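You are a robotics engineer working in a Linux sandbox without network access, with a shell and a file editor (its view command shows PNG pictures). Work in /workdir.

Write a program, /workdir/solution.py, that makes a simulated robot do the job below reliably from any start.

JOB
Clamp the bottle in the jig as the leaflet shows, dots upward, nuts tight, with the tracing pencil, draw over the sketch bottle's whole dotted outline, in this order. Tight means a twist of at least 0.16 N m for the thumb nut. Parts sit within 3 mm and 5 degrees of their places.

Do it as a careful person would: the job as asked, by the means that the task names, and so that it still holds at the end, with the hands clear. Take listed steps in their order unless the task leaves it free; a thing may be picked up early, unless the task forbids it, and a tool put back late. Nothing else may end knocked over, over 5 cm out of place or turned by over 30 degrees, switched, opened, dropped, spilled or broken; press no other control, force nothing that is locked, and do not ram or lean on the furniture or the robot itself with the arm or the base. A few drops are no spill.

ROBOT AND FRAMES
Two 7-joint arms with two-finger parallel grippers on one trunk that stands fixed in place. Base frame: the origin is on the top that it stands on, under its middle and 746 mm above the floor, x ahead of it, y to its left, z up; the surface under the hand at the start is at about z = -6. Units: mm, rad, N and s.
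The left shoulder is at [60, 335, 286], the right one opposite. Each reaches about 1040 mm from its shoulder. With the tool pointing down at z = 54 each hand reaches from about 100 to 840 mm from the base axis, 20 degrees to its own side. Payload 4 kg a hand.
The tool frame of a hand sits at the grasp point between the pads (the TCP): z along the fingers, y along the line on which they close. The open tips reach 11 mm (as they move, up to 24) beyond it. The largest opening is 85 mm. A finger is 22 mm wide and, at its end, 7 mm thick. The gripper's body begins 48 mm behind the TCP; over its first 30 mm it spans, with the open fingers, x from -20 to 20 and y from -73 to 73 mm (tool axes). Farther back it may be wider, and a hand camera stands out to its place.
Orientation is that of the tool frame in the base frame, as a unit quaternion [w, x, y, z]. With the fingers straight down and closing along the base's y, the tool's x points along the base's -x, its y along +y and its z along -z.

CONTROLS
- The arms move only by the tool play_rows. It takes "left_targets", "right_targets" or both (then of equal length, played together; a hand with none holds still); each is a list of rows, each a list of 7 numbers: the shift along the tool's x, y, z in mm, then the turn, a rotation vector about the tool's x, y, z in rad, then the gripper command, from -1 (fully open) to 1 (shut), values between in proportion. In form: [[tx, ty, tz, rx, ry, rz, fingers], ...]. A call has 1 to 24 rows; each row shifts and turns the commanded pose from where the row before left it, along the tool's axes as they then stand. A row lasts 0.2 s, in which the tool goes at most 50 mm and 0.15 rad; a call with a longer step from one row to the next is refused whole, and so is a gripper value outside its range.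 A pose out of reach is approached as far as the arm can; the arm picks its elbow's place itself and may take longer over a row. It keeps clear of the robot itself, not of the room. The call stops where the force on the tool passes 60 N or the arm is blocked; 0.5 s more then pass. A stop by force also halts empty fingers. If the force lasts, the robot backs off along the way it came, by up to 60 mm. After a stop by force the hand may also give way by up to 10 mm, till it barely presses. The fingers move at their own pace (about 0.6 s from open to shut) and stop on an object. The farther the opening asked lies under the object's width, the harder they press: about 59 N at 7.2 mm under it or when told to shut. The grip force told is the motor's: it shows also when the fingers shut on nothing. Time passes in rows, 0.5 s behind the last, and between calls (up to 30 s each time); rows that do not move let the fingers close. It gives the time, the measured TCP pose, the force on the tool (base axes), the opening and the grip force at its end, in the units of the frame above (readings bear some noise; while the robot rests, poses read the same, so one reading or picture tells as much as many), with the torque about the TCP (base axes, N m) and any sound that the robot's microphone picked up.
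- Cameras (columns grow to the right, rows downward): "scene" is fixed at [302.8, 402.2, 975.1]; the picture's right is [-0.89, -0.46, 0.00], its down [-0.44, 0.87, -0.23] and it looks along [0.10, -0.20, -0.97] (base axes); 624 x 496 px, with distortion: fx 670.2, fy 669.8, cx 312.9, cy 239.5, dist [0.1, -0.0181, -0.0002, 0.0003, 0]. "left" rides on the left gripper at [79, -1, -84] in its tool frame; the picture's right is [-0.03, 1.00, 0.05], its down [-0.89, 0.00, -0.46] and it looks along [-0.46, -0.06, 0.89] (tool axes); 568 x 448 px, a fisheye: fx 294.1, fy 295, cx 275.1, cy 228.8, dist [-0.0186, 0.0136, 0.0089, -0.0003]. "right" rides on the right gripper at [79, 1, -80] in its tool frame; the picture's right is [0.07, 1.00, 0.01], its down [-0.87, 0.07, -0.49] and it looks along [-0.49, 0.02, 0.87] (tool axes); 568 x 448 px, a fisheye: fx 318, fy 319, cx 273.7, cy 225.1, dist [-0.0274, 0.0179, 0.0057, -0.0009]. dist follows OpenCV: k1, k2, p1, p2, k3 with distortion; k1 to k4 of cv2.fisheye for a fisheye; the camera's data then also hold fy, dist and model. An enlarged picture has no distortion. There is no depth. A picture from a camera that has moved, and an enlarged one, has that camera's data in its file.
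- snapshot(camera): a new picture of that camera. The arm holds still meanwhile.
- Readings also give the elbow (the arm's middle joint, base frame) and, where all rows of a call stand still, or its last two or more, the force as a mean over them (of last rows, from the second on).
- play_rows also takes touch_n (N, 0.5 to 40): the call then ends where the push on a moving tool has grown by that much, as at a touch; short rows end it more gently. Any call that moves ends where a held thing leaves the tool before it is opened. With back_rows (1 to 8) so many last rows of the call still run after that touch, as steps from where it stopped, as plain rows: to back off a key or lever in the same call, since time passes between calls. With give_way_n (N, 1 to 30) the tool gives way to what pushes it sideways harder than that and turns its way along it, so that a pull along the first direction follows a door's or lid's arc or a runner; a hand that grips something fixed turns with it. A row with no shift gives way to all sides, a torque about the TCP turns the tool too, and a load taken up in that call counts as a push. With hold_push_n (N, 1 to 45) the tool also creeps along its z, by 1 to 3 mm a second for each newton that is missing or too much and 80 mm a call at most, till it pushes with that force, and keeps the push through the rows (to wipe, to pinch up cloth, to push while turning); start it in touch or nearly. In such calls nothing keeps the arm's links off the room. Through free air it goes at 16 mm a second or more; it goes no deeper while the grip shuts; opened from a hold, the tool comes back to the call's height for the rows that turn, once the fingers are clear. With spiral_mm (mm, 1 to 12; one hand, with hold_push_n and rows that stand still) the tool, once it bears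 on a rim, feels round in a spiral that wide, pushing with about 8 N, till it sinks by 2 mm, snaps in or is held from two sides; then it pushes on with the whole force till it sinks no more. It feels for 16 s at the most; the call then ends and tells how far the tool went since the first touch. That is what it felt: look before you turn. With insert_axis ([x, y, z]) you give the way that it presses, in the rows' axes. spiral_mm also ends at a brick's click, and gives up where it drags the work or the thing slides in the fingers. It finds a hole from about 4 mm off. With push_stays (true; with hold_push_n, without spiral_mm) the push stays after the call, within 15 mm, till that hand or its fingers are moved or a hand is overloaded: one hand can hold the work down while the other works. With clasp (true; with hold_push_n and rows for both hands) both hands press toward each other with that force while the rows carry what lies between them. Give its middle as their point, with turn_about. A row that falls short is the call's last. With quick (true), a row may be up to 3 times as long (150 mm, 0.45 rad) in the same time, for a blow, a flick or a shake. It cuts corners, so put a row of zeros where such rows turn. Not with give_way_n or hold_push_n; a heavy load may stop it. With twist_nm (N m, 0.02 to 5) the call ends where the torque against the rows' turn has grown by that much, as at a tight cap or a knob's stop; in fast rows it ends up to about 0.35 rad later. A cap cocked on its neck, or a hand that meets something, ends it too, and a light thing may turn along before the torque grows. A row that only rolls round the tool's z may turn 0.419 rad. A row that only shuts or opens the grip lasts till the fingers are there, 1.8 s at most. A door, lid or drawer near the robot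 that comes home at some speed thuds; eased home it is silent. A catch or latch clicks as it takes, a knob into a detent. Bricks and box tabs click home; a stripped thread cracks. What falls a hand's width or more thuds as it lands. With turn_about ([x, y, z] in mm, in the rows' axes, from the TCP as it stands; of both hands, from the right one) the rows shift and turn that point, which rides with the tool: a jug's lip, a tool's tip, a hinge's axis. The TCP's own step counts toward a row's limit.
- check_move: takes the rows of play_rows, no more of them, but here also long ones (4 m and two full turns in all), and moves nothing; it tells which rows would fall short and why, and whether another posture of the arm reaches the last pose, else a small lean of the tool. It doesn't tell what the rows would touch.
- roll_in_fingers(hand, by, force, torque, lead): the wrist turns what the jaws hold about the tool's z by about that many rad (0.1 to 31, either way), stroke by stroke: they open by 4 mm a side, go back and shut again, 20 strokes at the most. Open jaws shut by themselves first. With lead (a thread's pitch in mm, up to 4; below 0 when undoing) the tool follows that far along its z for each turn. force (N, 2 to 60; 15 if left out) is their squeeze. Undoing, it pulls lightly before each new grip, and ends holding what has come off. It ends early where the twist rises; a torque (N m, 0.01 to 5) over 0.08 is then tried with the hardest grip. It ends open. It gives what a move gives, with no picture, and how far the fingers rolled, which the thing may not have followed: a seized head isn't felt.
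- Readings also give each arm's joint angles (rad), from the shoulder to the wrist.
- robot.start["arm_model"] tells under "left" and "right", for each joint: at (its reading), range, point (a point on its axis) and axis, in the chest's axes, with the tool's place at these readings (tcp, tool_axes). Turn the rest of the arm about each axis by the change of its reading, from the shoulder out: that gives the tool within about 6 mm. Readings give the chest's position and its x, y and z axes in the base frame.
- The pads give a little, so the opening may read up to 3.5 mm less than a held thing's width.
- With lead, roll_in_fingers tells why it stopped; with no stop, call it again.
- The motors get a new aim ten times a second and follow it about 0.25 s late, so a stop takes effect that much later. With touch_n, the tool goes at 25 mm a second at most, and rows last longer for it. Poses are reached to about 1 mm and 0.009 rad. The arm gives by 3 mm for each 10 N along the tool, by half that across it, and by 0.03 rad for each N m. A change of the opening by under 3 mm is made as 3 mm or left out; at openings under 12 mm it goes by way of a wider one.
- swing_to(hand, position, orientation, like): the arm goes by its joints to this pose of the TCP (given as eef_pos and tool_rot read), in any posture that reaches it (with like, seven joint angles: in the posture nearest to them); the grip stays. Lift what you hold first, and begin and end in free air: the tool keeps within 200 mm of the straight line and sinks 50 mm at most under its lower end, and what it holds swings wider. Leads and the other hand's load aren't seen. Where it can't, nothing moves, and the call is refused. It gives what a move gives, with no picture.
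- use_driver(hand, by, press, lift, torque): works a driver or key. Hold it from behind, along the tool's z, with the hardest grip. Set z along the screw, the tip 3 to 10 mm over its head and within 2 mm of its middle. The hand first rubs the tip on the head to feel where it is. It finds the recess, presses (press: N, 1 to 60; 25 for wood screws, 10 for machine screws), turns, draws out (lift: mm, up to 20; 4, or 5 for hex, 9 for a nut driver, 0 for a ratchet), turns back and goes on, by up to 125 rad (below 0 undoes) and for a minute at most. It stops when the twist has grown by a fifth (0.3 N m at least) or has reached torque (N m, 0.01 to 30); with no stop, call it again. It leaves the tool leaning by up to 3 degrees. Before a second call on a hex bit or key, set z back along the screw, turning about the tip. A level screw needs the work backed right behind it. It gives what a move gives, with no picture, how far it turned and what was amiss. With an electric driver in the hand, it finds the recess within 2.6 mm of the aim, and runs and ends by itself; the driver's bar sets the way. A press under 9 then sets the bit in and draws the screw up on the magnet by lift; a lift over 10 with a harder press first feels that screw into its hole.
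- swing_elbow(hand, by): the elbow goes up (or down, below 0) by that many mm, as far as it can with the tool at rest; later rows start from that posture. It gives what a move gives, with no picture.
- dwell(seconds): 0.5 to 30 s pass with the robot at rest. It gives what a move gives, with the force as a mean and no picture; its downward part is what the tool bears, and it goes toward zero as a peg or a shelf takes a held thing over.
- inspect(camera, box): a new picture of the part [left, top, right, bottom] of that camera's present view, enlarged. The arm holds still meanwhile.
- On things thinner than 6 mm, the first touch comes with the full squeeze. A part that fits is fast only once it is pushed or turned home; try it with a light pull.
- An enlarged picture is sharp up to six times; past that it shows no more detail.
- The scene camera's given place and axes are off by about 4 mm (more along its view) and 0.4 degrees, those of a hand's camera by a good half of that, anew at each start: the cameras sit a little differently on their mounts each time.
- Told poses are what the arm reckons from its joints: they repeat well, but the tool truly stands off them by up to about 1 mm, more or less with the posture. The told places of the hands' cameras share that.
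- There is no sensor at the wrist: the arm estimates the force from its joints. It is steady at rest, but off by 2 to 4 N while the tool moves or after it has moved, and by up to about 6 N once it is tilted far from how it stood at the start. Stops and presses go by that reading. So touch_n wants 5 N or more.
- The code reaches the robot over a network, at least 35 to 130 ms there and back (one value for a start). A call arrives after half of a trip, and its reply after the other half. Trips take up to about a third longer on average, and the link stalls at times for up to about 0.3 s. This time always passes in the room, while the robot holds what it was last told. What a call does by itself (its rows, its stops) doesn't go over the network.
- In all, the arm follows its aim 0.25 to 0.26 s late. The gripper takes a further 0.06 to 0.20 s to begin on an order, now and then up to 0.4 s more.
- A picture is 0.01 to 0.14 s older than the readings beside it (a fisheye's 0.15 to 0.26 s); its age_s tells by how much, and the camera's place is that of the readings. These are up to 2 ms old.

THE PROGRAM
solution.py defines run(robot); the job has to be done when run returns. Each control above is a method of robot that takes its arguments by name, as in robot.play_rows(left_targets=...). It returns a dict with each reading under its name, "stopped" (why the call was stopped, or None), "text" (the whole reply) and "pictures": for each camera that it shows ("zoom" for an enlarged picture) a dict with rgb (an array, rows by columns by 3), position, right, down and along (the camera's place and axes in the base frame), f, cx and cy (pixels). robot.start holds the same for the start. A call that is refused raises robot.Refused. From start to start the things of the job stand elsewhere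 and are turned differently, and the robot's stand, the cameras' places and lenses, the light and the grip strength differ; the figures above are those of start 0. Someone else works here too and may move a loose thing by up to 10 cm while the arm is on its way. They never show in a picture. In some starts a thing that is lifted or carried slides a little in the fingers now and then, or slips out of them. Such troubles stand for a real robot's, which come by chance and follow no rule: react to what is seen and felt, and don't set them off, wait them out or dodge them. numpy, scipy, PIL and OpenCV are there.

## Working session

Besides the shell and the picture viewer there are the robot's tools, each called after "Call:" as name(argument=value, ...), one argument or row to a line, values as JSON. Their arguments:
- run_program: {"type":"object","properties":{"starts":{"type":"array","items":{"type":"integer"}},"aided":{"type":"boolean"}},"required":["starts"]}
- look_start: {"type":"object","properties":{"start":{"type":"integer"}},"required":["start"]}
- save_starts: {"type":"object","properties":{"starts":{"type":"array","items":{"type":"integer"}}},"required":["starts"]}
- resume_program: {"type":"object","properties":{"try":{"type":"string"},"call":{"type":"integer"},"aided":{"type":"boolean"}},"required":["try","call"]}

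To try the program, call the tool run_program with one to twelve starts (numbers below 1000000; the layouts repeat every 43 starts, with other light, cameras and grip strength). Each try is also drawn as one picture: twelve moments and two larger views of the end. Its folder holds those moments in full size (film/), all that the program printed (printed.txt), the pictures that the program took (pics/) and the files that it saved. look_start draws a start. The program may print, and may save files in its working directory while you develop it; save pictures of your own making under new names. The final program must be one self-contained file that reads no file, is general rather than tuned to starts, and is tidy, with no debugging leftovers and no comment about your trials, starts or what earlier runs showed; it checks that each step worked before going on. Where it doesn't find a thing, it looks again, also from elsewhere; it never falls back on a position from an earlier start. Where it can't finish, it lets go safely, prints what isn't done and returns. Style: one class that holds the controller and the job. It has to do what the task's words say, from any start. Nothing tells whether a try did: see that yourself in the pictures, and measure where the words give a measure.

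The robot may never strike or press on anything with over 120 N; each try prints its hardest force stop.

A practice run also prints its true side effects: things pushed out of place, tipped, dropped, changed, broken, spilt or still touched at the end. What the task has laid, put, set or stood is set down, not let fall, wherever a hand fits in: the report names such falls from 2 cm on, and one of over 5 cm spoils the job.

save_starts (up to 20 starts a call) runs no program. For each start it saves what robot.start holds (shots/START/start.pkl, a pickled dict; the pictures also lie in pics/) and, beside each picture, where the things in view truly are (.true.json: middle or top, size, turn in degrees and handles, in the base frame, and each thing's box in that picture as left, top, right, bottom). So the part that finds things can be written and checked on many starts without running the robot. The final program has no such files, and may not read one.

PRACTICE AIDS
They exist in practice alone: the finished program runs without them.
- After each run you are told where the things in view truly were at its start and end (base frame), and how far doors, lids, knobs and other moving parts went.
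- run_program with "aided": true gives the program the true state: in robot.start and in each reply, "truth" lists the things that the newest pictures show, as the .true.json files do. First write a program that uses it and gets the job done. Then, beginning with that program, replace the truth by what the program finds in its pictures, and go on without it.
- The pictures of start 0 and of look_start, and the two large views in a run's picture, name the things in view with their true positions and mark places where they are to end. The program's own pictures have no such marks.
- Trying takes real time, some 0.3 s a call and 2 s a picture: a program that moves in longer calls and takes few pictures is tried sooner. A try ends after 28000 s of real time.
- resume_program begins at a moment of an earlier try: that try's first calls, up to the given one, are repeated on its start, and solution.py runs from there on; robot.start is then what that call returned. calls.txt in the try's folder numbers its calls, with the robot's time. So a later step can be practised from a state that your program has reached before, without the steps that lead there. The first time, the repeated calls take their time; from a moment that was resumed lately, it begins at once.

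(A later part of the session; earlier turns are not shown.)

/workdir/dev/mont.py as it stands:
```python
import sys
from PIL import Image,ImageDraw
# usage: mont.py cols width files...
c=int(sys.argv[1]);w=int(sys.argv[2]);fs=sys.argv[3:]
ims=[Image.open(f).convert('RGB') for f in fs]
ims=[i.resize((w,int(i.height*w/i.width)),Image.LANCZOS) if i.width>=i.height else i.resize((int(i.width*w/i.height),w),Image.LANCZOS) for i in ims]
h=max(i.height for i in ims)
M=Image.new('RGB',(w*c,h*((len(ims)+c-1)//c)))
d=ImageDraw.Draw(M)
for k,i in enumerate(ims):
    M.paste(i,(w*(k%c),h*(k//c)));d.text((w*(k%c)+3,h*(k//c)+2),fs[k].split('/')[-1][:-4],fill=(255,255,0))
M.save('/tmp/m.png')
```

```bash
cd /workdir && cat src/h_look.py src/i_job.py; cat dev/exp_head.py dev/x_draw.py dev/x_job.py dev/build.sh
```

```text
    # ------------------------------------------------------------ close looks

    def bodies(self, without):
        """The solids and poses of the things that may screen another one."""
        poses = dict(self.poses, **{name: self.tool(hand) @ pose for hand, (name, pose) in self.held.items()})
        return [(SHAPES[name]["solids"], pose) for name, pose in poses.items() if name not in (without, REST)]

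    def move_record(self, name, pose):
        """Notes a thing's new pose, and that of what rides on it or stands under it."""
        change = pose @ inverse(self.poses.get(name, pose))
        for part in self.fitted if name == JIG else [] if name in self.fitted or name not in HOLDERS else [HOLDERS[name]]:
            self.poses[part] = change @ self.poses[part]
        self.poses[name] = pose

    def sight(self, hand, name, details=(), tilt=0.0):
        """Fits a thing close to where it is thought to be; tells whether it is there."""
        shape, pose, others = SHAPES[name], self.poses[name], self.bodies(name)
        view = self.enlarge(hand, carried(pose, shape["skin"]), 14)
        if view is None:
            return False
        depth = 0 if name in NUTS else 2
        spin = 0 if name in (*NUTS, PENCIL) else 4 / shape["radius"]
        pose = search_pose(shape, pose, [view], level(pose), [11, 11, 0, 0, 0, spin], others)
        pose = search_pose(shape, pose, [view], level(pose), [2, 2, 1.5 * depth, 0, 0, spin / 6], others)
        pose, support = refine_pose(shape, pose, [view], level(pose), [3, 3, depth, tilt, tilt, spin], others)
        self.note("sight", name, round(support, 2), (inverse(self.poses[name]) @ pose)[:3, 3], np.degrees(rotation_vector(inverse(self.poses[name]) @ pose)))
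        if support < 0.55:
            return False
        closer = self.enlarge(hand, carried(pose, details)) if len(details) else None
        if closer:
            before = pose
            pose, support = refine_pose(shape, pose, [closer], pose @ shift(*np.mean(details, 0)),
                                  [0.5, 0.5, 0, 0, 0, 0.002], others, reaches=(1.0, 0.8))
            self.note("  closer", round(support, 2), (inverse(before) @ pose)[:3, 3])
        self.move_record(name, pose)
        return True

    def watch(self, hand, name, details=()):
        """Looks at a thing till it is seen at rest; tells whether it is still about where it was thought to be."""
        first, last = self.poses[name], None
        for _ in range(6):
            self.rest(0.7)
            if not self.sight(hand, name, details if last is not None else ()):
                self.search(name)
                return False
            if last is not None and gap(last, self.poses[name])[0] < 1.0:
                break
            last = self.poses[name]
        return gap(first, self.poses[name])[0] < 14

    def nut_height(self, hand, name):
        """Measures the jig, and gives how far above the clamp bar a nut sits on its stud."""
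        for _ in range(2):
            if self.watch(hand, JIG):
                break
        shape, others = SHAPES[name], self.bodies(name)
        pose = self.poses[JIG] @ shift(STUD_X, HOLE_OFFSET * NUT_SIDES[name], NUT_IN_JIG + 4)
        view = self.enlarge(hand, carried(pose, shape["skin"]), 14)
        if view:
            pose = search_pose(shape, pose, [view], pose, [0, 0, 9, 0, 0, 0], others)
            pose, support = refine_pose(shape, pose, [view], pose, [0.05, 0.05, 3, 0, 0, 0], others)
            self.note("nut", support, (inverse(self.poses[JIG]) @ pose)[:3, 3])
            if support > 0.4:
                self.poses[name] = pose
                return (pose - self.poses[JIG])[2, 3] - NUT_IN_JIG
        raise Trouble(f"the {name} isn't seen on its stud")

    def check_hold(self, hand):
        if hand in self.held and self.opening(hand) < SHAPES[self.held[hand][0]]["width"] * 0.35:
            name, in_hand = self.held.pop(hand)
            self.lost[name] = self.tool(hand) @ in_hand
            raise Trouble(f"the {name} slipped out of the fingers")

    def fit_in_hand(self, hand):
        """Finds how the held thing sits in the fingers."""
        self.check_hold(hand)
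        name, expected = self.held[hand]
        shape = SHAPES[name]
        view = self.enlarge(hand, carried(self.tool(hand) @ expected, shape["skin"]), 10)
        tool, fits = view["tool"], []
        small = name in (*NUTS, PENCIL)
        for spans in ([1.5, 0, 0 if small else 1.5, 0, 0.02, 0], [10, 0, 10, 0, 0.2, 0]):
            pose = search_pose(shape, tool @ expected, [view], tool, spans)
            fits.append(refine_pose(shape, pose, [view], tool, [2, 1, 0.05 if small else 2, 0.01, 0.03, 0.01]))
        pose, support = fits[fits[1][1] > fits[0][1] + 0.08]
        self.note("in hand", name, [round(f[1], 2) for f in fits], (inverse(tool) @ pose)[:3, 3] - expected[:3, 3], np.degrees(rotation_vector(inverse(tool) @ pose @ inverse(expected))))
        if support < 0.5:
            raise Trouble(f"the {name} doesn't sit in the fingers as it should")
        self.held[hand] = name, inverse(tool) @ pose

    # ------------------------------------------------------------ taking and setting down

    def settle(self, hand, goal, within=0.3):
        """Moves to a goal close by. The joints stick in very small moves, so it backs off before each correction."""
        for _ in range(5):
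            self.move(hand, goal, 12)
            self.rest()
            if norm((goal - self.tool(hand))[:3, 3] * [1, 1, 0.4]) < within:
                return
            self.move(hand, shift(1.2, 1.2, 2) @ goal)
        self.move(hand, goal)

    def wriggle(self, hand, width, force=8.0):
        """Presses the held thing down in a small spiral till it slips on."""
        self.play(hand, [[0.0] * 6 + [self.grips[hand]]] * 2, hold_push_n=force, spiral_mm=width,
                  insert_axis=[float(v) for v in -self.tool(hand)[2, :3]])
        self.aims[hand] = self.tool(hand)

    def feel(self, hand, goal, force=10.0):
        """Moves slowly toward a goal till something is touched; gives how far above the goal the tool ends."""
        self.move(hand, goal, 4, touch_n=force)
        return self.tool(hand)[2, 3] - goal[2, 3]

    def rise(self, hand, height, step=15.0):
        self.move(hand, within_reach(self.arms[hand], shift(z=height) @ self.aims[hand], 4), step)

    def take(self, name, plan):
        """Picks a thing up as planned; tells whether it is in the hand."""
        hand, grip, width = plan["hand"], plan["grip"], SHAPES[name]["width"]
        self.busy = hand
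        self.set_fingers(hand, width + plan["gape"])
        self.travel(hand, within_reach(self.arms[hand], shift(z=85) @ self.poses[name] @ grip))
        if not self.watch(hand, name):
            return False
        goal = self.poses[name] @ grip
        if self.feel(hand, shift(z=45) @ goal) > 3 or self.feel(hand, goal) > 3:
            self.rise(hand, 60)
            raise Trouble(f"something is in the way of the {name}")
        self.settle(hand, goal, 0.35 if name in NUTS else 0.8)
        self.set_fingers(hand, 0)
        self.rest()
        if abs(self.opening(hand) - width) > 3:
            self.set_fingers(hand, width + plan["gape"])
            self.rise(hand, 60)
            return False
        self.held[hand] = name, inverse(self.tool(hand)) @ self.poses.pop(name)
        self.rise(hand, 45, 8)
        self.check_hold(hand)
        return True

    def fetch(self, name):
        """Picks a thing up in a grip that suits its place in the jig; gives the hand, and that place in the jig's frame."""
        for _ in range(6):
            plan = self.plan(name, self.poses[name], *self.seats(name))
            self.note("plan", name, plan["merit"], plan.get("hand"), plan.get("gape"))
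            if "hand" not in plan:
                raise Trouble(f"the {name} is out of reach")
            if self.take(name, plan):
                return plan["hand"], inverse(self.poses[JIG]) @ plan["place"]
        raise Trouble(f"the {name} couldn't be picked up")

    def let_go(self, hand, clear=60.0):
        name, in_hand = self.held.pop(hand)
        self.poses[name] = self.tool(hand) @ in_hand
        self.set_fingers(hand, self.opening(hand) + 10)
        self.rise(hand, clear, 10)

    def holding_at(self, hand, seat):
        """The tool pose that brings the held thing to a pose in the jig's frame."""
        return self.poses[JIG] @ seat @ inverse(self.held[hand][1])

    def bring_over(self, hand, seat, height, details=()):
        """Measures the jig and the held thing, and brings that to the height above the table, over its seat."""
        over = at_height(seat, height)
        for _ in range(3):
            tool = shift(z=70) @ self.holding_at(hand, over)
            spheres = np.vstack([self.kit_spheres(), self.other_arm(hand)])
            lookouts = [within_reach(self.arms[hand], shift(z=max(0, 60 - height)) @ tool @ shift(y=y)) for y in (-35, 35)]
            self.travel(hand, max(lookouts, key=lambda pose: self.margin(hand, pose, self.opening(hand), spheres)))
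            if self.watch(hand, JIG, details):
                break
        else:
            raise Trouble("the jig base isn't at rest")
        self.fit_in_hand(hand)
        above = self.holding_at(hand, over)
        self.move(hand, within_reach(self.arms[hand], at_height(above, self.aims[hand][2, 3] - 10)), 20)
        self.feel(hand, shift(z=8) @ above)
        self.fit_in_hand(hand)
        self.settle(hand, self.holding_at(hand, over))

    # ------------------------------------------------------------ building the jig

    def mount(self, name):
        """Sets a chock, the bottle, the clamp bar or a nut in its place."""
        hand, seat = self.fetch(name)
        entry = {BELLY_CHOCK: PEG_TOP, BOTTLE: BOTTLE_IN_JIG + 22}.get(name, STUD_TOP)
        sides = [NUT_SIDES[name]] if name in NUTS else [] if name == BOTTLE else [-1, 1]
        self.bring_over(hand, seat, entry + 4, [(seat[0, 3], side * HOLE_OFFSET, z) for side in sides for z in (entry - 16, entry)])
        left = self.feel(hand, shift(z=-3) @ self.holding_at(hand, seat), 8) - 3
        if left > 4:
            self.wriggle(hand, 1.5)
            left = (self.tool(hand) - self.holding_at(hand, seat))[2, 3]
        self.rest()
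        self.note("left", left, (inverse(self.poses[JIG]) @ self.tool(hand) @ self.held[hand][1])[:3, 3], self.force(hand))
        if left > 4:
            raise Trouble("stuck")
        self.let_go(hand, 85)
        self.rest()
        self.poses[name] = self.poses[JIG] @ seat
        self.sight(hand, name, tilt=0.03)
        self.fitted.append(name)

    def hold_jig(self, hand, holds):
        """Presses the base down, which is so light that it would turn with a nut; gives the hand's way back."""
        self.set_fingers(hand, 0)
        for hold in holds:
            goal = self.poses[JIG] @ hold
            start, way = self.aims[hand], self.route(hand, shift(z=HOLD_RISE) @ goal, tries=40)
            if not way:
                continue
            self.drive(hand, way)
            back = [*way[::-1], start]
            self.move(hand, shift(z=10) @ goal, 10, touch_n=10)
            if self.feel(hand, shift(z=-4) @ goal) < 8:
                self.move(hand, shift(z=-5) @ self.tool(hand), 3, pressing=True)
                self.note("hold", self.force(hand), (self.tool(hand) - goal)[:3, 3])
                return straight(goal, back[0], 15) + back
            self.drive(hand, straight(self.aims[hand], back[0], 15) + back)
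        raise Trouble("the jig base can't be held down")

    def twist(self, hand):
        """The last joint's angle, and the torque about the upright that the arm reads there."""
        return self.joints(hand)[6], self.reading[hand + "_torque"][2]

    def reach_nut(self, hand, name, stroke):
        goal = self.poses[JIG] @ stroke[0]
        self.set_fingers(hand, 36)
        if any(self.feel(hand, shift(z=height) @ goal) > 3 for height in (22, 0)):
            raise Trouble(f"something is in the way of the {name}")
        self.settle(hand, goal)

    def grip_nut(self, hand, name, first, opening):
        self.set_fingers(hand, 36)
        self.move(hand, first)
        self.straighten(hand, 130)
        self.set_fingers(hand, opening)
        if abs(self.opening(hand) - SHAPES[name]["width"]) > 2.5:
            raise Trouble(f"the {name} isn't between the fingers")

    def run_down(self, hand, name, stroke, angle):
        """Turns a loose nut by up to an angle."""
        first, last = self.poses[JIG] @ stroke[0], shift(z=-0.8) @ self.poses[JIG] @ stroke[-1]
        for _ in range(int(angle / gap(first, last)[1])):
            self.grip_nut(hand, name, first, 19)
            if self.move(hand, last, pressing=True, twist_nm=0.7):
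                self.note("early stop")
                break
        self.set_fingers(hand, 36)

    def tighten(self, hand, name, stroke):
        """Turns a nut in small steps till it resists well over TIGHT; gives that twist.

        The arm's torque reading depends on the wrist's angle, so a stroke with open fingers gives its zero.
        """
        first = self.poses[JIG] @ stroke[0]
        steps = straight(first, self.poses[JIG] @ stroke[-1], 30, 0.101)
        idle, twists = [], []
        for pose in steps:
            self.move(hand, pose)
            idle.append(self.twist(hand))
        self.note("idle", np.array(idle).T)
        while len(twists) < 200:
            self.grip_nut(hand, name, first, 0)
            for pose in steps:
                self.move(hand, pose, pressing=True)
                angle, torque = self.twist(hand)
                twists.append(torque - np.interp(angle, *np.transpose(sorted(idle))))
                for count, share in ((4, 1.8), (12, 1.25)):
                    if len(twists) >= count and np.mean(twists[-count:]) > share * TIGHT:
                        self.note("twists", np.array(twists))
                        return np.mean(twists[-count:])
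        self.note("twists", np.array(twists))
        raise Trouble(f"the {name} doesn't come tight")

    def screw(self, name):
        """Runs a nut down its stud and tightens it."""
        plan = self.plan_screwing(name)
        if "hand" not in plan:
            raise Trouble(f"there is no room to turn the {name}")
        hand = self.busy = plan["hand"]
        wide = self.strokes(hand, name)[0][1]
        self.note("screw", hand, plan["merit"], len(wide), len(plan["stroke"]), plan["holds"][0][:3, 3])
        self.set_fingers(hand, 44)
        self.travel(hand, within_reach(self.arms[hand], shift(z=75) @ self.poses[JIG] @ wide[0]))
        self.make_way(other(hand), swept(self.arms[hand], [self.poses[JIG] @ pose for pose in wide + plan["stroke"]]), 70)
        loose = self.nut_height(hand, name)
        self.reach_nut(hand, name, wide)
        self.run_down(hand, name, wide, 2 * np.pi * (min(loose, THREAD_TOP - NUT_IN_JIG) - 0.7) / LEAD)
        if not any(np.allclose(pose, plan["stroke"][0]) for pose in wide):
            self.rise(hand, 40)
            self.travel(hand, within_reach(self.arms[hand], shift(z=40) @ self.poses[JIG] @ plan["stroke"][0]))
            self.reach_nut(hand, name, plan["stroke"])
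        self.move(hand, self.poses[JIG] @ plan["stroke"][0])
        self.straighten(hand, 40)
        back = self.hold_jig(other(hand), plan["holds"])
        try:
            twist = self.tighten(hand, name, plan["stroke"])
        finally:
            self.set_fingers(hand, 36)
            self.drive(other(hand), back)
        self.rise(hand, 75)
        self.note("tight", twist, self.nut_height(hand, name))


import sys, pickle
sys.path.insert(0, '/workdir/dev')
from spy import Spy
np.set_printoptions(precision=2, suppress=True, linewidth=200)
import lay
def layout_of(start):
    tr=start['truth']
    def key(t):return (t['name'],round(t['centre'][0]),round(t['centre'][1]))
    def score(i):
        T=lay.truth(i);return sum(any(t['name']==u['name'] and abs(np.subtract(t['centre'][:2],u['centre'][:2])).max()<3 for u in T) for t in tr)
    return max(range(43),key=score)
def true_pose(t):
    x,y,z=t['centre'];a=np.radians(t['yaw']);n=t['name'];f=t['foot_top_z'][0]
    if n=='sketch bottle':return flat_pose(x,y,z,a-np.pi/2)
    if n in('belly chock','neck chock','clamp bar'):return flat_pose(x,y,f,a+np.pi/2)
    return flat_pose(x,y,f,a)
def set_truth(j,T):
    nuts=list(NUTS)
    for t in T:
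        n=t['name'];P=true_pose(t)
        if n=='thumb nut':
            if nuts:j.poses[nuts.pop(0)]=P
        elif n=='sketching leaflet':j.poses[LEAFLET]=P@shift(0,-t['size'][1]/2)
        elif n in SHAPES and n!=REST:j.poses[n]=P
    if BOTTLE in j.poses:j.poses[REST]=j.poses[BOTTLE]
    if PENCIL in j.poses:j.poses.setdefault(PENCIL_BLOCK,j.poses[PENCIL]@shift(z=-12))
    j.table=j.poses[JIG][2,3]
def resumed(cls,robot,run):
    st=pickle.load(open(f'/workdir/runs/{run}','rb'));j=cls.__new__(cls);now=robot.start
    robot.start=st.pop('start');x=st.pop('x');vars(j).update(st);j.robot=robot;j.rest()
    j.aims={h:j.tool(h) for h in HANDS};return j,x
def save_state(j,name,x=None):
    j.rest();j.robot.note('saved',name);pickle.dump({k:v for k,v in vars(j).items() if k not in('robot',)}|{'start':j.robot.start,'x':x},open(name,'wb'))
class Noted(SketchingJob):
    def note(s,*a):s.robot.note(*a)
class Aided(Noted):
    def search(s,name):
        s.rest(2);s.robot.snapshot(camera='scene');T=list(s.robot.truth);s.robot.snapshot(camera=s.busy);T+=s.robot.truth
        c=[true_pose(t) for t in T if t['name'] in name];s.note('search',name,len(c))
        s.move_record(name,min(c,key=lambda P:norm(P[:3,3]-s.poses[name][:3,3])))
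def look(j,h,seat,tag):
    j.move(h,at_height(j.aims[h],j.holding_at(h,at_height(seat,122))[2,3]),15)
    j.move(h,j.holding_at(h,at_height(seat,122))@shift(x=-65));j.watch(h,BOTTLE)
    v=j.enlarge(h,carried(j.poses[BOTTLE],on_bottle(np.array([[0,-26.],[0,26],[62,-26],[62,26]]))),5)
    sk=unrolled(v,j.poses[BOTTLE]);cv2.imwrite(f'skin_{tag}.png',(sk[...,::-1]*220).clip(0,255).astype(np.uint8));j.note(tag,v['file'])
    return closed_loop(blue_dots(sk))
def run(robot):
    robot=Spy(robot);j,(h,seat)=resumed(Aided,robot,'027_start21/pencil.pkl');N=robot.note
    d=look(j,h,seat,0);B=j.poses[BOTTLE];d=np.roll(d,-d[:,0].argmax(),0);d=(d+np.roll(d,-1,0))/2
    base=j.holding_at(h,seat);tip=j.held[h][1][:3,3];N('tool x in bottle',base[:3,0]@B[:3,:3])
    at=lambda p:shift(*(p-carried(base,tip)))@base
    eye=j.mounts[h][:3,3];ray=base[:3,:3]@unit(tip-eye)
    j.move(h,at(carried(B,[38,0,56])),20);j.move(h,at(carried(B,[38,0,26])-14*ray),10);j.rest(1)
    v=j.enlarge(h,carried(j.tool(h),tip),11);u=project(v,carried(j.tool(h),[tip-5*Z,tip]));px=lead_tip(v,unit(u[1]-u[0]))
    r=sight_lines(v,px)@v['tool'][:3,:3];new=eye+r*(tip[2]-eye[2])/r[2];N('tip',v['file'],px,u[1],tip,new);tip=new;ray=base[:3,:3]@r
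    for k in range(0,44,2):
        p=on_bottle(d[k]);n=unit(p*[0,1,1])@B[:3,:3].T;p=carried(B,p);way=ray if k==0 else -n
        j.move(h,at(p-8*way),10);j.move(h,at(p-4*way),2);F=[];R=[]
        for s in np.arange(-3.2,8,.4):
            j.move(h,at(p+s*way),pressing=True);F.append(j.force(h)@n);q=carried(j.tool(h),tip);R.append((q-p-s*way)@n)
            if len(F)>3 and F[-1]-np.mean(F[:3])>2.8:break
        e=carried(inverse(B),q)
        N('probe',d[k].round(1),'r %.2f'%((q-p)@n),'off',(np.array([e[0],26*np.arctan2(e[1],e[2])])-d[k]).round(1),'F',' '.join('%.1f'%f for f in F),'| R',' '.join('%.1f'%f for f in R))
        if k==0:tip=eye+r*(norm(tip-eye)+(q-p)@n/(-ray@n));N('tip',tip)
        j.move(h,at(p-8*way),4)
    look(j,h,seat,1);save_state(j,'tip.pkl',(h,seat,tip))
class Aided(SketchingJob):
    def note(s,*a):s.robot.note(*a)
    def search(s,name):
        s.rest(2);s.robot.snapshot(camera='scene');T=list(s.robot.truth);s.robot.snapshot(camera=s.busy);T+=s.robot.truth
        c=[true_pose(t) for t in T if t['name'] in name];s.note('search',name,len(c))
        s.move_record(name,min(c,key=lambda P:norm(P[:3,3]-s.poses[name][:3,3])))
def run(robot):
    robot=Spy(robot);j=Aided(robot);N=robot.note
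    set_truth(j,lay.truth(layout_of(robot.start)))
    for h in HANDS:j.calibrate(h)
    for n in(BELLY_CHOCK,NECK_CHOCK,BOTTLE,BAR,*NUTS):j.mount(n)
    save_state(j,'nuts.pkl')
    for n in NUTS:j.screw(n)
    save_state(j,'tight.pkl')
#!/bin/sh
# build.sh [experiment.py]: library + experiment, or the plain program
cd /workdir
if [ -n "$1" ]; then cat $(ls src/*.py | grep -v z_run) dev/exp_head.py "$1" > solution.py; else cat src/*.py > solution.py; fi
python3 -m py_compile solution.py && rm -rf __pycache__
```

```bash
cd /workdir/dev && cat spy.py rel.py roll.py show.py; export OMP_NUM_THREADS=1; python3 rel.py 028_start21 12 | head -50
```

```text
import json,time,os,glob,numpy as np
class Spy:
    """dev-only proxy: logs every call, its reply and the picture file it made"""
    def __init__(s,robot):
        s._r=robot;s.start=robot.start;s.Refused=robot.Refused;s._f=open('spy.jsonl','w');s._n=0;s._t=time.time();s.truth=robot.start.get('truth')
        s._log('start',{},robot.start)
    def _log(s,name,kw,r):
        d={k:v for k,v in r.items() if k not in('pictures',)}
        if 'left_eef_pos' in d:d.pop('text',None)
        if r.get('truth'):s.truth=r['truth']
        if r.get('pictures'):
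            fs=sorted(glob.glob('pics/*.png'),key=lambda f:int(f[5:].split('_')[0]))
            if fs:
                d['file']=fs[-1]
                for p in r['pictures'].values():p['file']=fs[-1]
        s._f.write(json.dumps({'n':s._n,'real':round(time.time()-s._t,1),'call':name,'kw':kw,'r':d},default=lambda o:o.tolist() if hasattr(o,'tolist') else str(o))+'\n');s._f.flush()
    def note(s,*a):
        s._f.write(json.dumps({'n':s._n,'note':' '.join(str(x) for x in a)})+'\n');s._f.flush()
    def __getattr__(s,name):
        f=getattr(s._r,name)
        def g(**kw):
            s._n+=1
            try:r=f(**kw)
            except s._r.Refused as e:
                s._log(name,kw,{'refused':str(e)});raise
            s._log(name,kw,r);return r
        return g
import sys;sys.path.insert(0,'/workdir/dev')
from vz import *
# rel.py RUN : truth of parts in the jig frame, whenever it changes
last=None;shown=-99;step=int(sys.argv[2]) if sys.argv[2:] else 15
for e in spy(sys.argv[1]):
    T=e.get('r',{}).get('truth')
    if not T:continue
    J=[t for t in T if t['name']=='jig base']
    if not J:continue
    J=J[0];a=np.radians(J['yaw']);R=np.array([[np.cos(a),np.sin(a)],[-np.sin(a),np.cos(a)]]);s=f"J{J['centre'][:2]} {J['yaw']:.0f}"
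    for t in T:
        p=R@(np.array(t['centre'][:2])-J['centre'][:2])
        if t is not J and abs(p[0])<100 and abs(p[1])<50:s+=f" | {t['name'].split()[-1][:3] if 'chock' not in t['name'] else t['name'][:3]} {p[0]:.0f},{p[1]:.0f},{t['centre'][2]-J['foot_top_z'][0]:.0f} {(t['yaw']-J['yaw'])%360:.0f}"+(f" t{t['tilt']}" if t['tilt'] else '')
    if s!=last and e["n"]>=shown+step:print(e["n"],s);shown=e["n"]
    last=s
print("end",s)
from offplan import *
# roll.py RUN : bottle's roll (deg) and x in jig, in each zoom picture that shows the dots
run=sys.argv[1];d=glob.glob(f'/workdir/runs/{run}')[0];st=pickle.load(open(glob.glob(d+'/*.pkl')[0],'rb'));L=spy(run);out=[];last=-9
for k,e in enumerate(L):
    r=e.get('r',{})
    if e.get('call')!='inspect' or e['n']<last+4 or e['kw']['camera']=='scene':continue
    T={t['name']:t for t in r['truth']}
    if BOTTLE not in T:continue
    h=e['kw']['camera'];v=load(d+'/'+r['file'],G);v['pose']=v['pose']@inverse(st['arms'][h]['mount'])@st['mounts'][h];P=true_pose(T[BOTTLE])
    if not in_picture(v,project(v,carried(P,[(0,0,26),(60,0,26)]))).all():continue
    P,s=refine_pose(SHAPES[BOTTLE],P,[v],P,[1,1,.5,0,0,.02])
    try:q=closed_loop(blue_dots(unrolled(v,P)))
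    except Exception:continue
    if len(q)<43:continue
    last=e['n'];x=(inverse(true_pose(T[JIG]))@P)[0,3] if JIG in T else 99
    out.append(f"{e['n']}({L[k+1].get('note','')[6:11]}) {np.degrees(q[:,1].mean()/26):.1f}/{x if abs(x)<20 else 99:.1f}")
print(run,' '.join(out))
import sys,json,glob,os,numpy as np
# show.py rundir [from to] [-n notes only] [-j joints]
a=[x for x in sys.argv[1:] if not x.startswith('-')]
d=a[0] if os.path.isdir(a[0]) else sorted(glob.glob('/workdir/runs/'+a[0]+'*'))[-1]
lo,hi=(int(a[1]),int(a[2])) if len(a)>2 else (0,1e9)
std={'stopped','time','truth','taken','file','chest position','chest axes','arm_model','text'}
f=lambda v,n=1:'['+','.join(f'{x:.{n}f}' for x in v)+']'
for l in open(d+'/spy.jsonl'):
    e=json.loads(l)
    if not lo<=e['n']<=hi:continue
    if 'note' in e:print(e['n'],'#',e['note']);continue
    r=e['r'];kw=e['kw']
    ex={k:v for k,v in r.items() if k not in std and not k.startswith(('left_','right_')) and 'joints allow' not in k}
    if '-n' in sys.argv and (e['call']=='check_move' or not r.get('refused')):continue
    if e['call'] in('inspect','snapshot') and not r.get('refused'):
        if '-p' in sys.argv:print(e['n'],r.get('file'),kw['camera'])
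        continue
    h=kw.get('hand') or ('left' if 'left_targets' in kw else 'right' if 'right_targets' in kw else None) or globals().get('h') or 'left'
    s=f"{e['n']} {e['call'][:6]} {h[0]} "+' '.join(f'{k}={v}' for k,v in kw.items() if k not in('hand','left_targets','right_targets','orientation','like','position'))
    if h+'_eef_pos' in r:
        s+=f" t{r['time']} {f(r[h+'_eef_pos'])} F{f(r[h+'_wrist_force'])} o{r[h+'_opening']}/{r[h+'_finger_force']:.0f}"
        if '-j' in sys.argv:s+=' q'+f(r[h+'_joint angles'],2)
        if '-t' in sys.argv:s+=' T'+f(r[h+'_torque'],2)
        if '-q' in sys.argv:s+=' '+f(r[h+'_tool_rot'],3)
    if r.get('stopped'):s+=' STOP:'+str(r['stopped'])
    if ex:s+=' '+str(ex)
    print(s)
0 J[206.0, -18.0] 108 | bel 44,0,35 0 | nec -65,0,40 0 | bot 0,0,59 90 t90 | bar -65,0,72 0 | nut -65,37,91 42 | nut -65,-38,91 26
13 J[206.0, -18.0] 108 | bel 44,0,35 0 | nec -65,0,40 0 | bot 0,0,59 90 t90 | bar -65,0,72 0 | nut -65,37,91 42 | nut -65,-38,91 26 | pen 60,5,150 358 t90
26 J[206.0, -18.0] 108 | bel 44,0,35 0 | nec -65,0,40 0 | bot 0,0,59 90 t90 | bar -65,0,72 0 | nut -65,37,91 42 | nut -65,-38,91 26 | pen 58,-1,141 1 t90
38 J[206.0, -18.0] 108 | bel 44,-1,35 0 t1 | nec -65,0,40 0 | bot 0,0,59 90 t90 | bar -65,0,72 0 | nut -65,37,91 42 | nut -65,-38,91 26 | pen 56,-8,142 358 t90
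50 J[206.0, -18.0] 108 | bel 44,-1,35 0 t2 | nec -65,0,40 0 | bot -1,0,59 90 t90 | bar -65,0,72 0 | nut -65,37,91 42 | nut -65,-38,91 26 | pen 53,-13,140 358 t90
62 J[206.0, -18.0] 108 | bel 43,1,35 0 t1 | nec -65,0,40 0 | bot -1,0,59 90 t90 | bar -65,0,72 0 | nut -65,37,91 42 | nut -65,-38,91 26 | pen 52,-15,145 357 t90
74 J[206.0, -18.0] 108 | bel 43,1,35 0 t1 | nec -65,0,40 0 | bot -1,0,59 90 t90 | bar -65,0,72 0 | nut -65,37,91 42 | nut -65,-38,91 26 | pen 48,-15,136 345 t90
86 J[206.0, -18.0] 108 | bel 43,1,35 0 t1 | nec -65,0,40 0 | bot -2,-0,59 90 t90 | bar -65,0,72 0 | nut -65,37,91 42 | nut -65,-38,91 26 | pen 42,-18,136 352 t90
98 J[206.0, -18.0] 108 | bel 43,1,35 0 | nec -65,0,40 0 | bot -2,1,59 90 t90 | bar -65,0,72 0 | nut -65,37,91 42 | nut -65,-38,91 26 | pen 40,-22,141 11 t90
110 J[206.0, -18.0] 108 | bel 43,1,35 0 | nec -65,0,40 0 | bot -2,1,59 90 t90 | bar -65,0,72 0 | nut -65,37,91 42 | nut -65,-38,91 26 | pen 34,-15,137 7 t90
122 J[206.0, -18.0] 108 | bel 43,1,35 0 | nec -65,0,40 0 | bot -2,1,59 90 t90 | bar -65,0,72 0 | nut -65,37,91 42 | nut -65,-38,91 26 | pen 27,-12,141 4 t90
134 J[206.0, -18.0] 108 | bel 43,1,35 0 | nec -65,0,40 0 | bot -2,1,59 90 t90 | bar -65,0,72 0 | nut -65,37,91 42 | nut -65,-38,91 26 | pen 20,-13,141 3 t90
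146 J[206.0, -18.0] 108 | bel 43,1,35 0 | nec -65,0,40 0 | bot -2,1,59 90 t90 | bar -65,0,72 0 | nut -65,37,91 42 | nut -65,-38,91 26 | pen 13,-14,146 349 t90
158 J[206.0, -18.0] 108 | bel 44,0,35 0 | nec -65,0,40 0 | bot -2,1,59 90 t90 | bar -65,0,72 0 | nut -65,37,91 42 | nut -65,-38,91 26 | pen 10,-9,148 353 t90
170 J[206.0, -18.0] 108 | bel 44,0,35 0 | nec -65,0,40 0 | bot -2,1,59 90 t90 | bar -65,0,72 0 | nut -65,37,91 42 | nut -65,-38,91 26 | pen 10,-8,141 339 t90
183 J[206.0, -18.0] 108 | bel 44,0,35 0 | nec -65,0,40 0 | bot -2,1,59 90 t90 | bar -65,0,72 0 | nut -65,37,91 42 | nut -65,-38,91 26 | pen 7,-2,141 359 t90
195 J[206.0, -18.0] 108 | bel 44,0,35 0 | nec -65,0,40 0 | bot -2,1,59 90 t90 | bar -65,0,72 0 | nut -65,37,91 42 | nut -65,-38,91 26 | pen 6,3,142 1 t90
207 J[206.0, -18.0] 108 | bel 44,0,35 0 | nec -65,0,40 0 | bot -2,1,59 90 t90 | bar -65,0,72 0 | nut -65,37,91 42 | nut -65,-38,91 26 | pen 8,9,140 5 t90
219 J[206.0, -18.0] 108 | bel 44,0,35 0 | nec -65,0,40 0 | bot -2,1,59 90 t90 | bar -65,0,72 0 | nut -65,37,91 42 | nut -65,-38,91 26 | pen 12,13,139 358 t90
231 J[206.0, -18.0] 108 | bel 44,0,35 0 | nec -65,0,40 0 | bot -2,-0,59 90 t90 | bar -65,0,72 0 | nut -65,37,91 42 | nut -65,-38,91 26 | pen 17,16,137 33 t90
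243 J[206.0, -18.0] 108 | bel 44,0,35 0 | nec -65,0,40 0 | bot -2,-0,59 90 t90 | bar -65,0,72 0 | nut -65,37,91 42 | nut -65,-38,91 26 | pen 23,13,138 6 t90
255 J[206.0, -18.0] 108 | bel 44,0,35 0 | nec -65,0,40 0 | bot -2,-0,59 90 t90 | bar -65,0,72 0 | nut -65,37,91 42 | nut -65,-38,91 26 | pen 30,15,137 10 t90
267 J[206.0, -18.0] 108 | bel 44,-1,35 0 | nec -65,0,40 0 | bot -2,-0,59 90 t90 | bar -65,0,72 0 | nut -65,37,91 42 | nut -65,-38,91 26 | pen 38,19,133 5 t90
279 J[206.0, -18.0] 108 | bel 44,-1,35 0 | nec -65,0,40 0 | bot -2,-0,59 90 t90 | bar -65,0,72 0 | nut -65,37,91 42 | nut -65,-38,91 26 | pen 44,20,134 6 t90
291 J[206.0, -18.0] 108 | bel 44,-1,35 0 | nec -65,0,40 0 | bot -2,-0,59 90 t90 | bar -65,0,72 0 | nut -65,37,91 42 | nut -65,-38,91 26 | pen 50,17,137 10 t90
303 J[206.0, -18.0] 108 | bel 44,-1,35 0 | nec -65,0,40 0 | bot -2,-0,59 90 t90 | bar -65,0,72 0 | nut -65,37,91 42 | nut -65,-38,91 26 | pen 51,21,141 1 t90
315 J[206.0, -18.0] 108 | bel 44,-1,35 0 | nec -65,0,40 0 | bot -2,-0,59 90 t90 | bar -65,0,72 0 | nut -65,37,91 42 | nut -65,-38,91 26 | pen 55,13,138 7 t90
327 J[206.0, -18.0] 108 | bel 44,-1,35 0 | nec -65,0,40 0 | bot -2,-0,59 90 t90 | bar -65,0,72 0 | nut -65,37,91 42 | nut -65,-38,91 26 | pen 57,7,141 16 t90
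end J[206.0, -18.0] 108 | bel 44,-1,35 0 | nec -65,0,40 0 | bot -2,-0,59 90 t90 | bar -65,0,72 0 | nut -65,37,91 42 | nut -65,-38,91 26
```

```bash
cd /workdir/dev && python3 show.py 028_start21 -n | cut -c1-260 | head -40
```

```text
5 # sight sketch bottle 0.97 [-0.44  1.02  1.45] [0.   0.   0.03]
7 # sight sketch bottle 0.97 [0.01 0.   0.06] [-0. -0. -0.]
8 # 0 pics/715_zoom.png
8 # tool x in bottle [ 0.38  0.92 -0.  ]
12 # tip pics/719_zoom.png [287.76 294.13] [293.75 287.95] [ 0.06 -0.22 71.85] [-0.45 -0.15 71.85]
31 # probe [57.5  0.5] r -1.88 off [-0.2 -1.5] F -0.6 -0.8 -0.7 -0.7 -0.7 -0.7 -1.0 -1.0 -0.6 -0.7 -0.6 -0.7 -0.9 -0.9 1.1 1.4 2.1 | R -0.4 0.4 0.6 -0.2 0.3 0.7 -0.4 0.2 -0.6 -0.1 0.3 -0.5 -0.0 0.4 0.4 0.8 1.0
31 # tip [ 0.44 -0.2  69.99]
45 # probe [55.9 -6. ] r -0.14 off [ 1.  -0.3] F -0.3 -0.4 -0.3 -0.1 -0.3 -0.2 -0.2 -0.2 0.9 0.9 2.5 | R -0.4 0.1 0.5 -0.3 0.3 -0.5 0.1 0.5 0.1 0.5 0.7
61 # probe [ 52.5 -11.5] r -0.19 off [ 0.6 -0.2] F 0.5 0.1 0.1 0.1 0.5 0.1 0.5 0.6 0.3 2.3 2.7 2.7 4.2 | R 0.5 -0.5 0.1 0.4 -0.1 -0.3 0.3 -0.3 0.2 0.6 0.7 1.1 1.4
78 # probe [ 47.3 -15.6] r 0.01 off [ 0.3 -0.1] F 0.6 0.4 0.8 0.4 0.2 0.1 0.3 0.5 1.2 1.8 1.9 2.8 3.0 3.7 | R -0.4 0.2 0.2 0.4 -0.2 0.5 0.7 0.8 0.2 0.6 1.0 1.3 1.7 2.0
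97 # probe [ 40.8 -17.7] r -0.21 off [ 0.3 -0.7] F 0.5 0.8 0.4 0.1 0.2 0.2 0.1 -0.0 -0.4 -0.8 -0.7 1.7 2.0 2.4 3.1 4.7 | R 0.2 0.9 0.8 -0.7 -0.1 0.3 0.7 0.2 0.2 0.6 1.2 1.2 1.7 2.1 2.4 2.6
115 # probe [ 33.8 -15.3] r 0.14 off [0.1 0.2] F 1.3 1.7 1.1 0.9 1.0 0.6 0.3 0.3 -0.0 -0.2 2.4 2.9 3.1 2.9 4.3 | R 0.7 1.1 -0.1 0.5 0.9 1.1 0.3 0.9 0.7 1.0 1.2 1.5 1.9 2.3 2.5
130 # probe [26.4 -9.4] r 0.66 off [-0.3 -0.5] F 0.1 -0.2 0.1 0.3 0.1 -1.1 -1.0 -1.0 1.0 1.1 1.4 3.9 | R 0.1 0.5 0.9 0.2 0.5 -0.3 0.2 0.5 0.7 1.1 1.5 1.9
144 # probe [ 19.4 -11.4] r 0.47 off [0.3 0.2] F 1.8 1.8 0.9 0.6 0.6 0.9 0.8 2.9 3.0 3.7 5.5 | R 0.1 -0.5 -0.5 -0.3 0.2 -0.6 -0.2 0.2 0.6 1.0 1.3
156 # probe [ 13.6 -10.7] r 0.90 off [-0.6 -0.1] F 0.8 0.8 0.9 1.4 1.3 1.9 1.6 1.9 4.0 | R -0.3 0.0 0.4 -0.1 0.3 -0.5 -0.1 0.6 0.9
171 # probe [ 9.3 -6.4] r 0.89 off [ 0.7 -0.4] F -0.4 0.5 0.3 0.6 0.1 0.2 1.6 2.2 0.2 2.7 2.4 5.2 | R 0.6 -0.3 0.3 0.6 -0.3 0.3 0.1 0.6 1.0 1.3 1.8 2.1
185 # probe [ 6.6 -1.6] r 1.16 off [0.5 0.1] F -0.8 -0.7 -0.8 -0.9 -0.6 -0.5 -0.8 1.8 1.8 1.7 4.2 | R -0.6 0.5 -0.4 0.2 0.5 -0.0 0.4 0.8 1.2 1.6 2.0
198 # probe [6.1 3.5] r 1.44 off [ 0.7 -0. ] F -0.9 -1.4 -1.5 -1.5 -1.5 -1.6 -1.7 0.8 0.7 3.8 | R 0.4 -0.2 0.3 0.6 -0.1 0.5 0.9 1.0 1.4 1.8
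210 # probe [7.6 8.6] r 1.44 off [0.7 0.3] F -2.0 -1.1 -1.3 -1.3 -1.6 -1.2 -1.2 1.3 1.6 | R 0.9 0.1 0.8 0.3 0.9 0.2 0.8 1.0 1.4
220 # probe [11.2 13.1] r 1.39 off [-0.3  0.1] F -2.2 -2.2 -2.5 -3.0 -2.1 -1.5 1.5 | R 0.4 0.9 0.2 1.0 0.3 0.2 0.6
231 # probe [16.3 16.2] r 1.39 off [ 0.5 -0.3] F -2.5 -2.6 -2.5 -2.6 -2.0 -1.8 -1.7 1.1 | R 0.3 0.8 0.3 0.6 -0.1 0.4 0.8 1.0
243 # probe [22.8 14.3] r 1.26 off [ 0.3 -0.5] F -1.5 -1.7 -1.8 -1.7 -1.8 -1.0 -1.1 -1.2 1.2 | R 0.1 0.5 -0.0 0.6 1.0 0.7 0.4 0.9 1.3
258 # probe [30.  16.2] r 1.20 off [ 0.6 -0.1] F -1.2 -1.1 -1.1 -1.1 -1.9 -1.7 -1.3 0.5 0.5 1.0 1.0 4.0 | R -0.5 0.1 0.4 0.9 0.2 0.2 0.6 0.9 1.4 1.5 2.0 2.4
271 # probe [37.2 21.9] r 1.12 off [ 0.8 -0. ] F -2.1 -1.7 -1.7 -1.5 -2.0 -2.1 -2.0 0.7 0.8 1.1 | R 0.1 -0.6 -0.2 -0.4 -0.3 0.2 0.6 0.8 1.2 1.5
284 # probe [44.3 21.4] r 0.79 off [ 0.3 -0. ] F -2.3 -2.5 -1.7 -1.8 -1.6 -2.1 -0.6 -0.1 -0.2 1.2 | R -0.2 0.4 -0.5 -0.0 0.4 -0.5 -0.2 0.2 0.6 1.2
302 # probe [50.1 18.2] r 0.23 off [0.7 0.6] F -1.0 -0.9 -1.1 -1.1 -0.9 -1.0 -1.0 -0.7 -1.0 -0.7 0.8 0.8 0.7 0.6 4.0 | R -0.2 0.3 -0.1 0.3 -0.1 0.3 0.7 0.2 0.7 1.1 1.2 1.5 1.9 2.3 2.6
319 # probe [54.3 13.4] r 0.20 off [0.7 0.2] F -1.4 -1.4 -1.4 -2.6 -2.8 -1.9 -2.1 -1.9 -2.0 -1.7 -1.8 1.0 1.0 2.0 | R -0.2 0.3 0.7 0.5 1.1 -0.2 0.3 0.7 1.1 0.8 1.2 1.3 1.8 2.2
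334 # probe [57.   7.1] r -0.03 off [-0.1 -0.1] F -1.7 -1.9 -0.3 -0.1 -1.8 -1.8 -1.6 -0.9 -0.9 -0.9 1.0 1.7 | R -0.1 0.5 0.0 0.5 -0.3 0.2 0.6 -0.2 0.3 0.7 0.9 1.2
339 # sight sketch bottle 0.99 [-2.22 -0.23 -0.12] [-0.   -0.   -0.14]
341 # sight sketch bottle 0.99 [-0.03  0.01 -0.07] [0. 0. 0.]
342 # 1 pics/1053_zoom.png
343 # saved tip.pkl
```

```bash
cd /workdir/runs && ls -dt * | head -20; ls 028_start21 | head -20; find . -name "skin_*" | head -30; df -h /workdir | tail -1
```

```text
028_start21
027_start8
027_start3
027_start21
027_start9
026_start3
026_start0
026_start9
026_start21
025_start8
024_start8
023_start8
022_start8
021_start8
020_start8
019_start8
018_start8
017_start8
016_start8
015_start23
calls.txt
film
film.png
pics
printed.txt
skin_0.png
skin_1.png
solution.py
spy.jsonl
tip.pkl
./027_start3/skin_end.png
./027_start3/skin_3.png
./027_start3/skin_1.5.png
./027_start3/skin_5.png
./027_start21/skin_end.png
./027_start21/skin_3.png
./027_start21/skin_1.5.png
./027_start21/skin_5.png
./027_start8/skin_end.png
./027_start8/skin_3.png
./027_start8/skin_1.5.png
./027_start8/skin_5.png
./028_start21/skin_0.png
./028_start21/skin_1.png
/dev/vda        252G  2.4G   79G   3% /
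```

```bash
cd /workdir/dev && python3 mont.py 4 480 ../runs/027_start{3,8,21}/skin_{1.5,3,5,end}.png; tail -32 ../runs/027_start3/solution.py
```

```text
def look(j,h,seat,tag):
    j.move(h,at_height(j.aims[h],j.holding_at(h,at_height(seat,122))[2,3]),15)
    j.travel(h,j.holding_at(h,at_height(seat,122))@shift(x=-65));j.watch(h,BOTTLE)
    v=j.enlarge(h,carried(j.poses[BOTTLE],on_bottle(np.array([[0,-26.],[0,26],[62,-26],[62,26]]))),5)
    sk=unrolled(v,j.poses[BOTTLE]);cv2.imwrite(f'skin_{tag}.png',(sk[...,::-1]*220).clip(0,255).astype(np.uint8));j.note(tag,v['file'])
    return closed_loop(blue_dots(sk))
def run(robot):
    robot=Spy(robot);j=Aided(robot);N=robot.note;L=layout_of(robot.start)
    set_truth(j,lay.truth(L))
    for h in HANDS:j.calibrate(h)
    for n in(BELLY_CHOCK,NECK_CHOCK,BOTTLE,BAR,*NUTS):j.mount(n)
    save_state(j,'nuts.pkl')
    for n in NUTS:
        try:j.screw(n)
        except Trouble as e:N('TROUBLE',e);j.set_fingers(j.busy,40);j.rise(j.busy,70)
    h,seat=j.fetch(PENCIL)
    j.travel(h,j.holding_at(h,at_height(seat,122))@shift(x=-65))
    save_state(j,'pencil.pkl',(h,seat))
    for f in(1.5,3,5):
        d=look(j,h,seat,f);j.fit_in_hand(h);B=j.poses[BOTTLE]
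        d=np.roll(d,-d[:,0].argmax(),0);d=np.vstack([d,d[:2]]);d=np.stack([d[:-1],(d[:-1]+d[1:])/2],1).reshape(-1,2)
        P=on_bottle(d);n=unit(P*[0,1,1])@B[:3,:3].T;P=carried(B,P)
        base=j.holding_at(h,seat);tip=j.held[h][1][:3,3]
        at=lambda p:shift(*(p-carried(base,tip)))@base
        j.move(h,at(P[0]+30*Z),20);j.settle(h,at(P[0]+3*Z))
        W=[at(p) for p in P-f*n/[6,6,2.7]]
        j.move(h,W[0],1,pressing=True)
        for k in range(1,len(W),6):
            j.follow(h,W[k:k+6],pressing=True);q=carried(inverse(B)@j.tool(h),tip);e=d[min(k+5,len(d)-1)]
            N('at',e,'off',np.array([q[0],26*np.arctan2(q[1],q[2])])-e,'r %.2f'%(norm(q[1:])-bottle_radius(q[0])),j.force(h)@B[:3,:3])
        j.rise(h,10,3)
    look(j,h,seat,'end');j.fit_in_hand(h)
```

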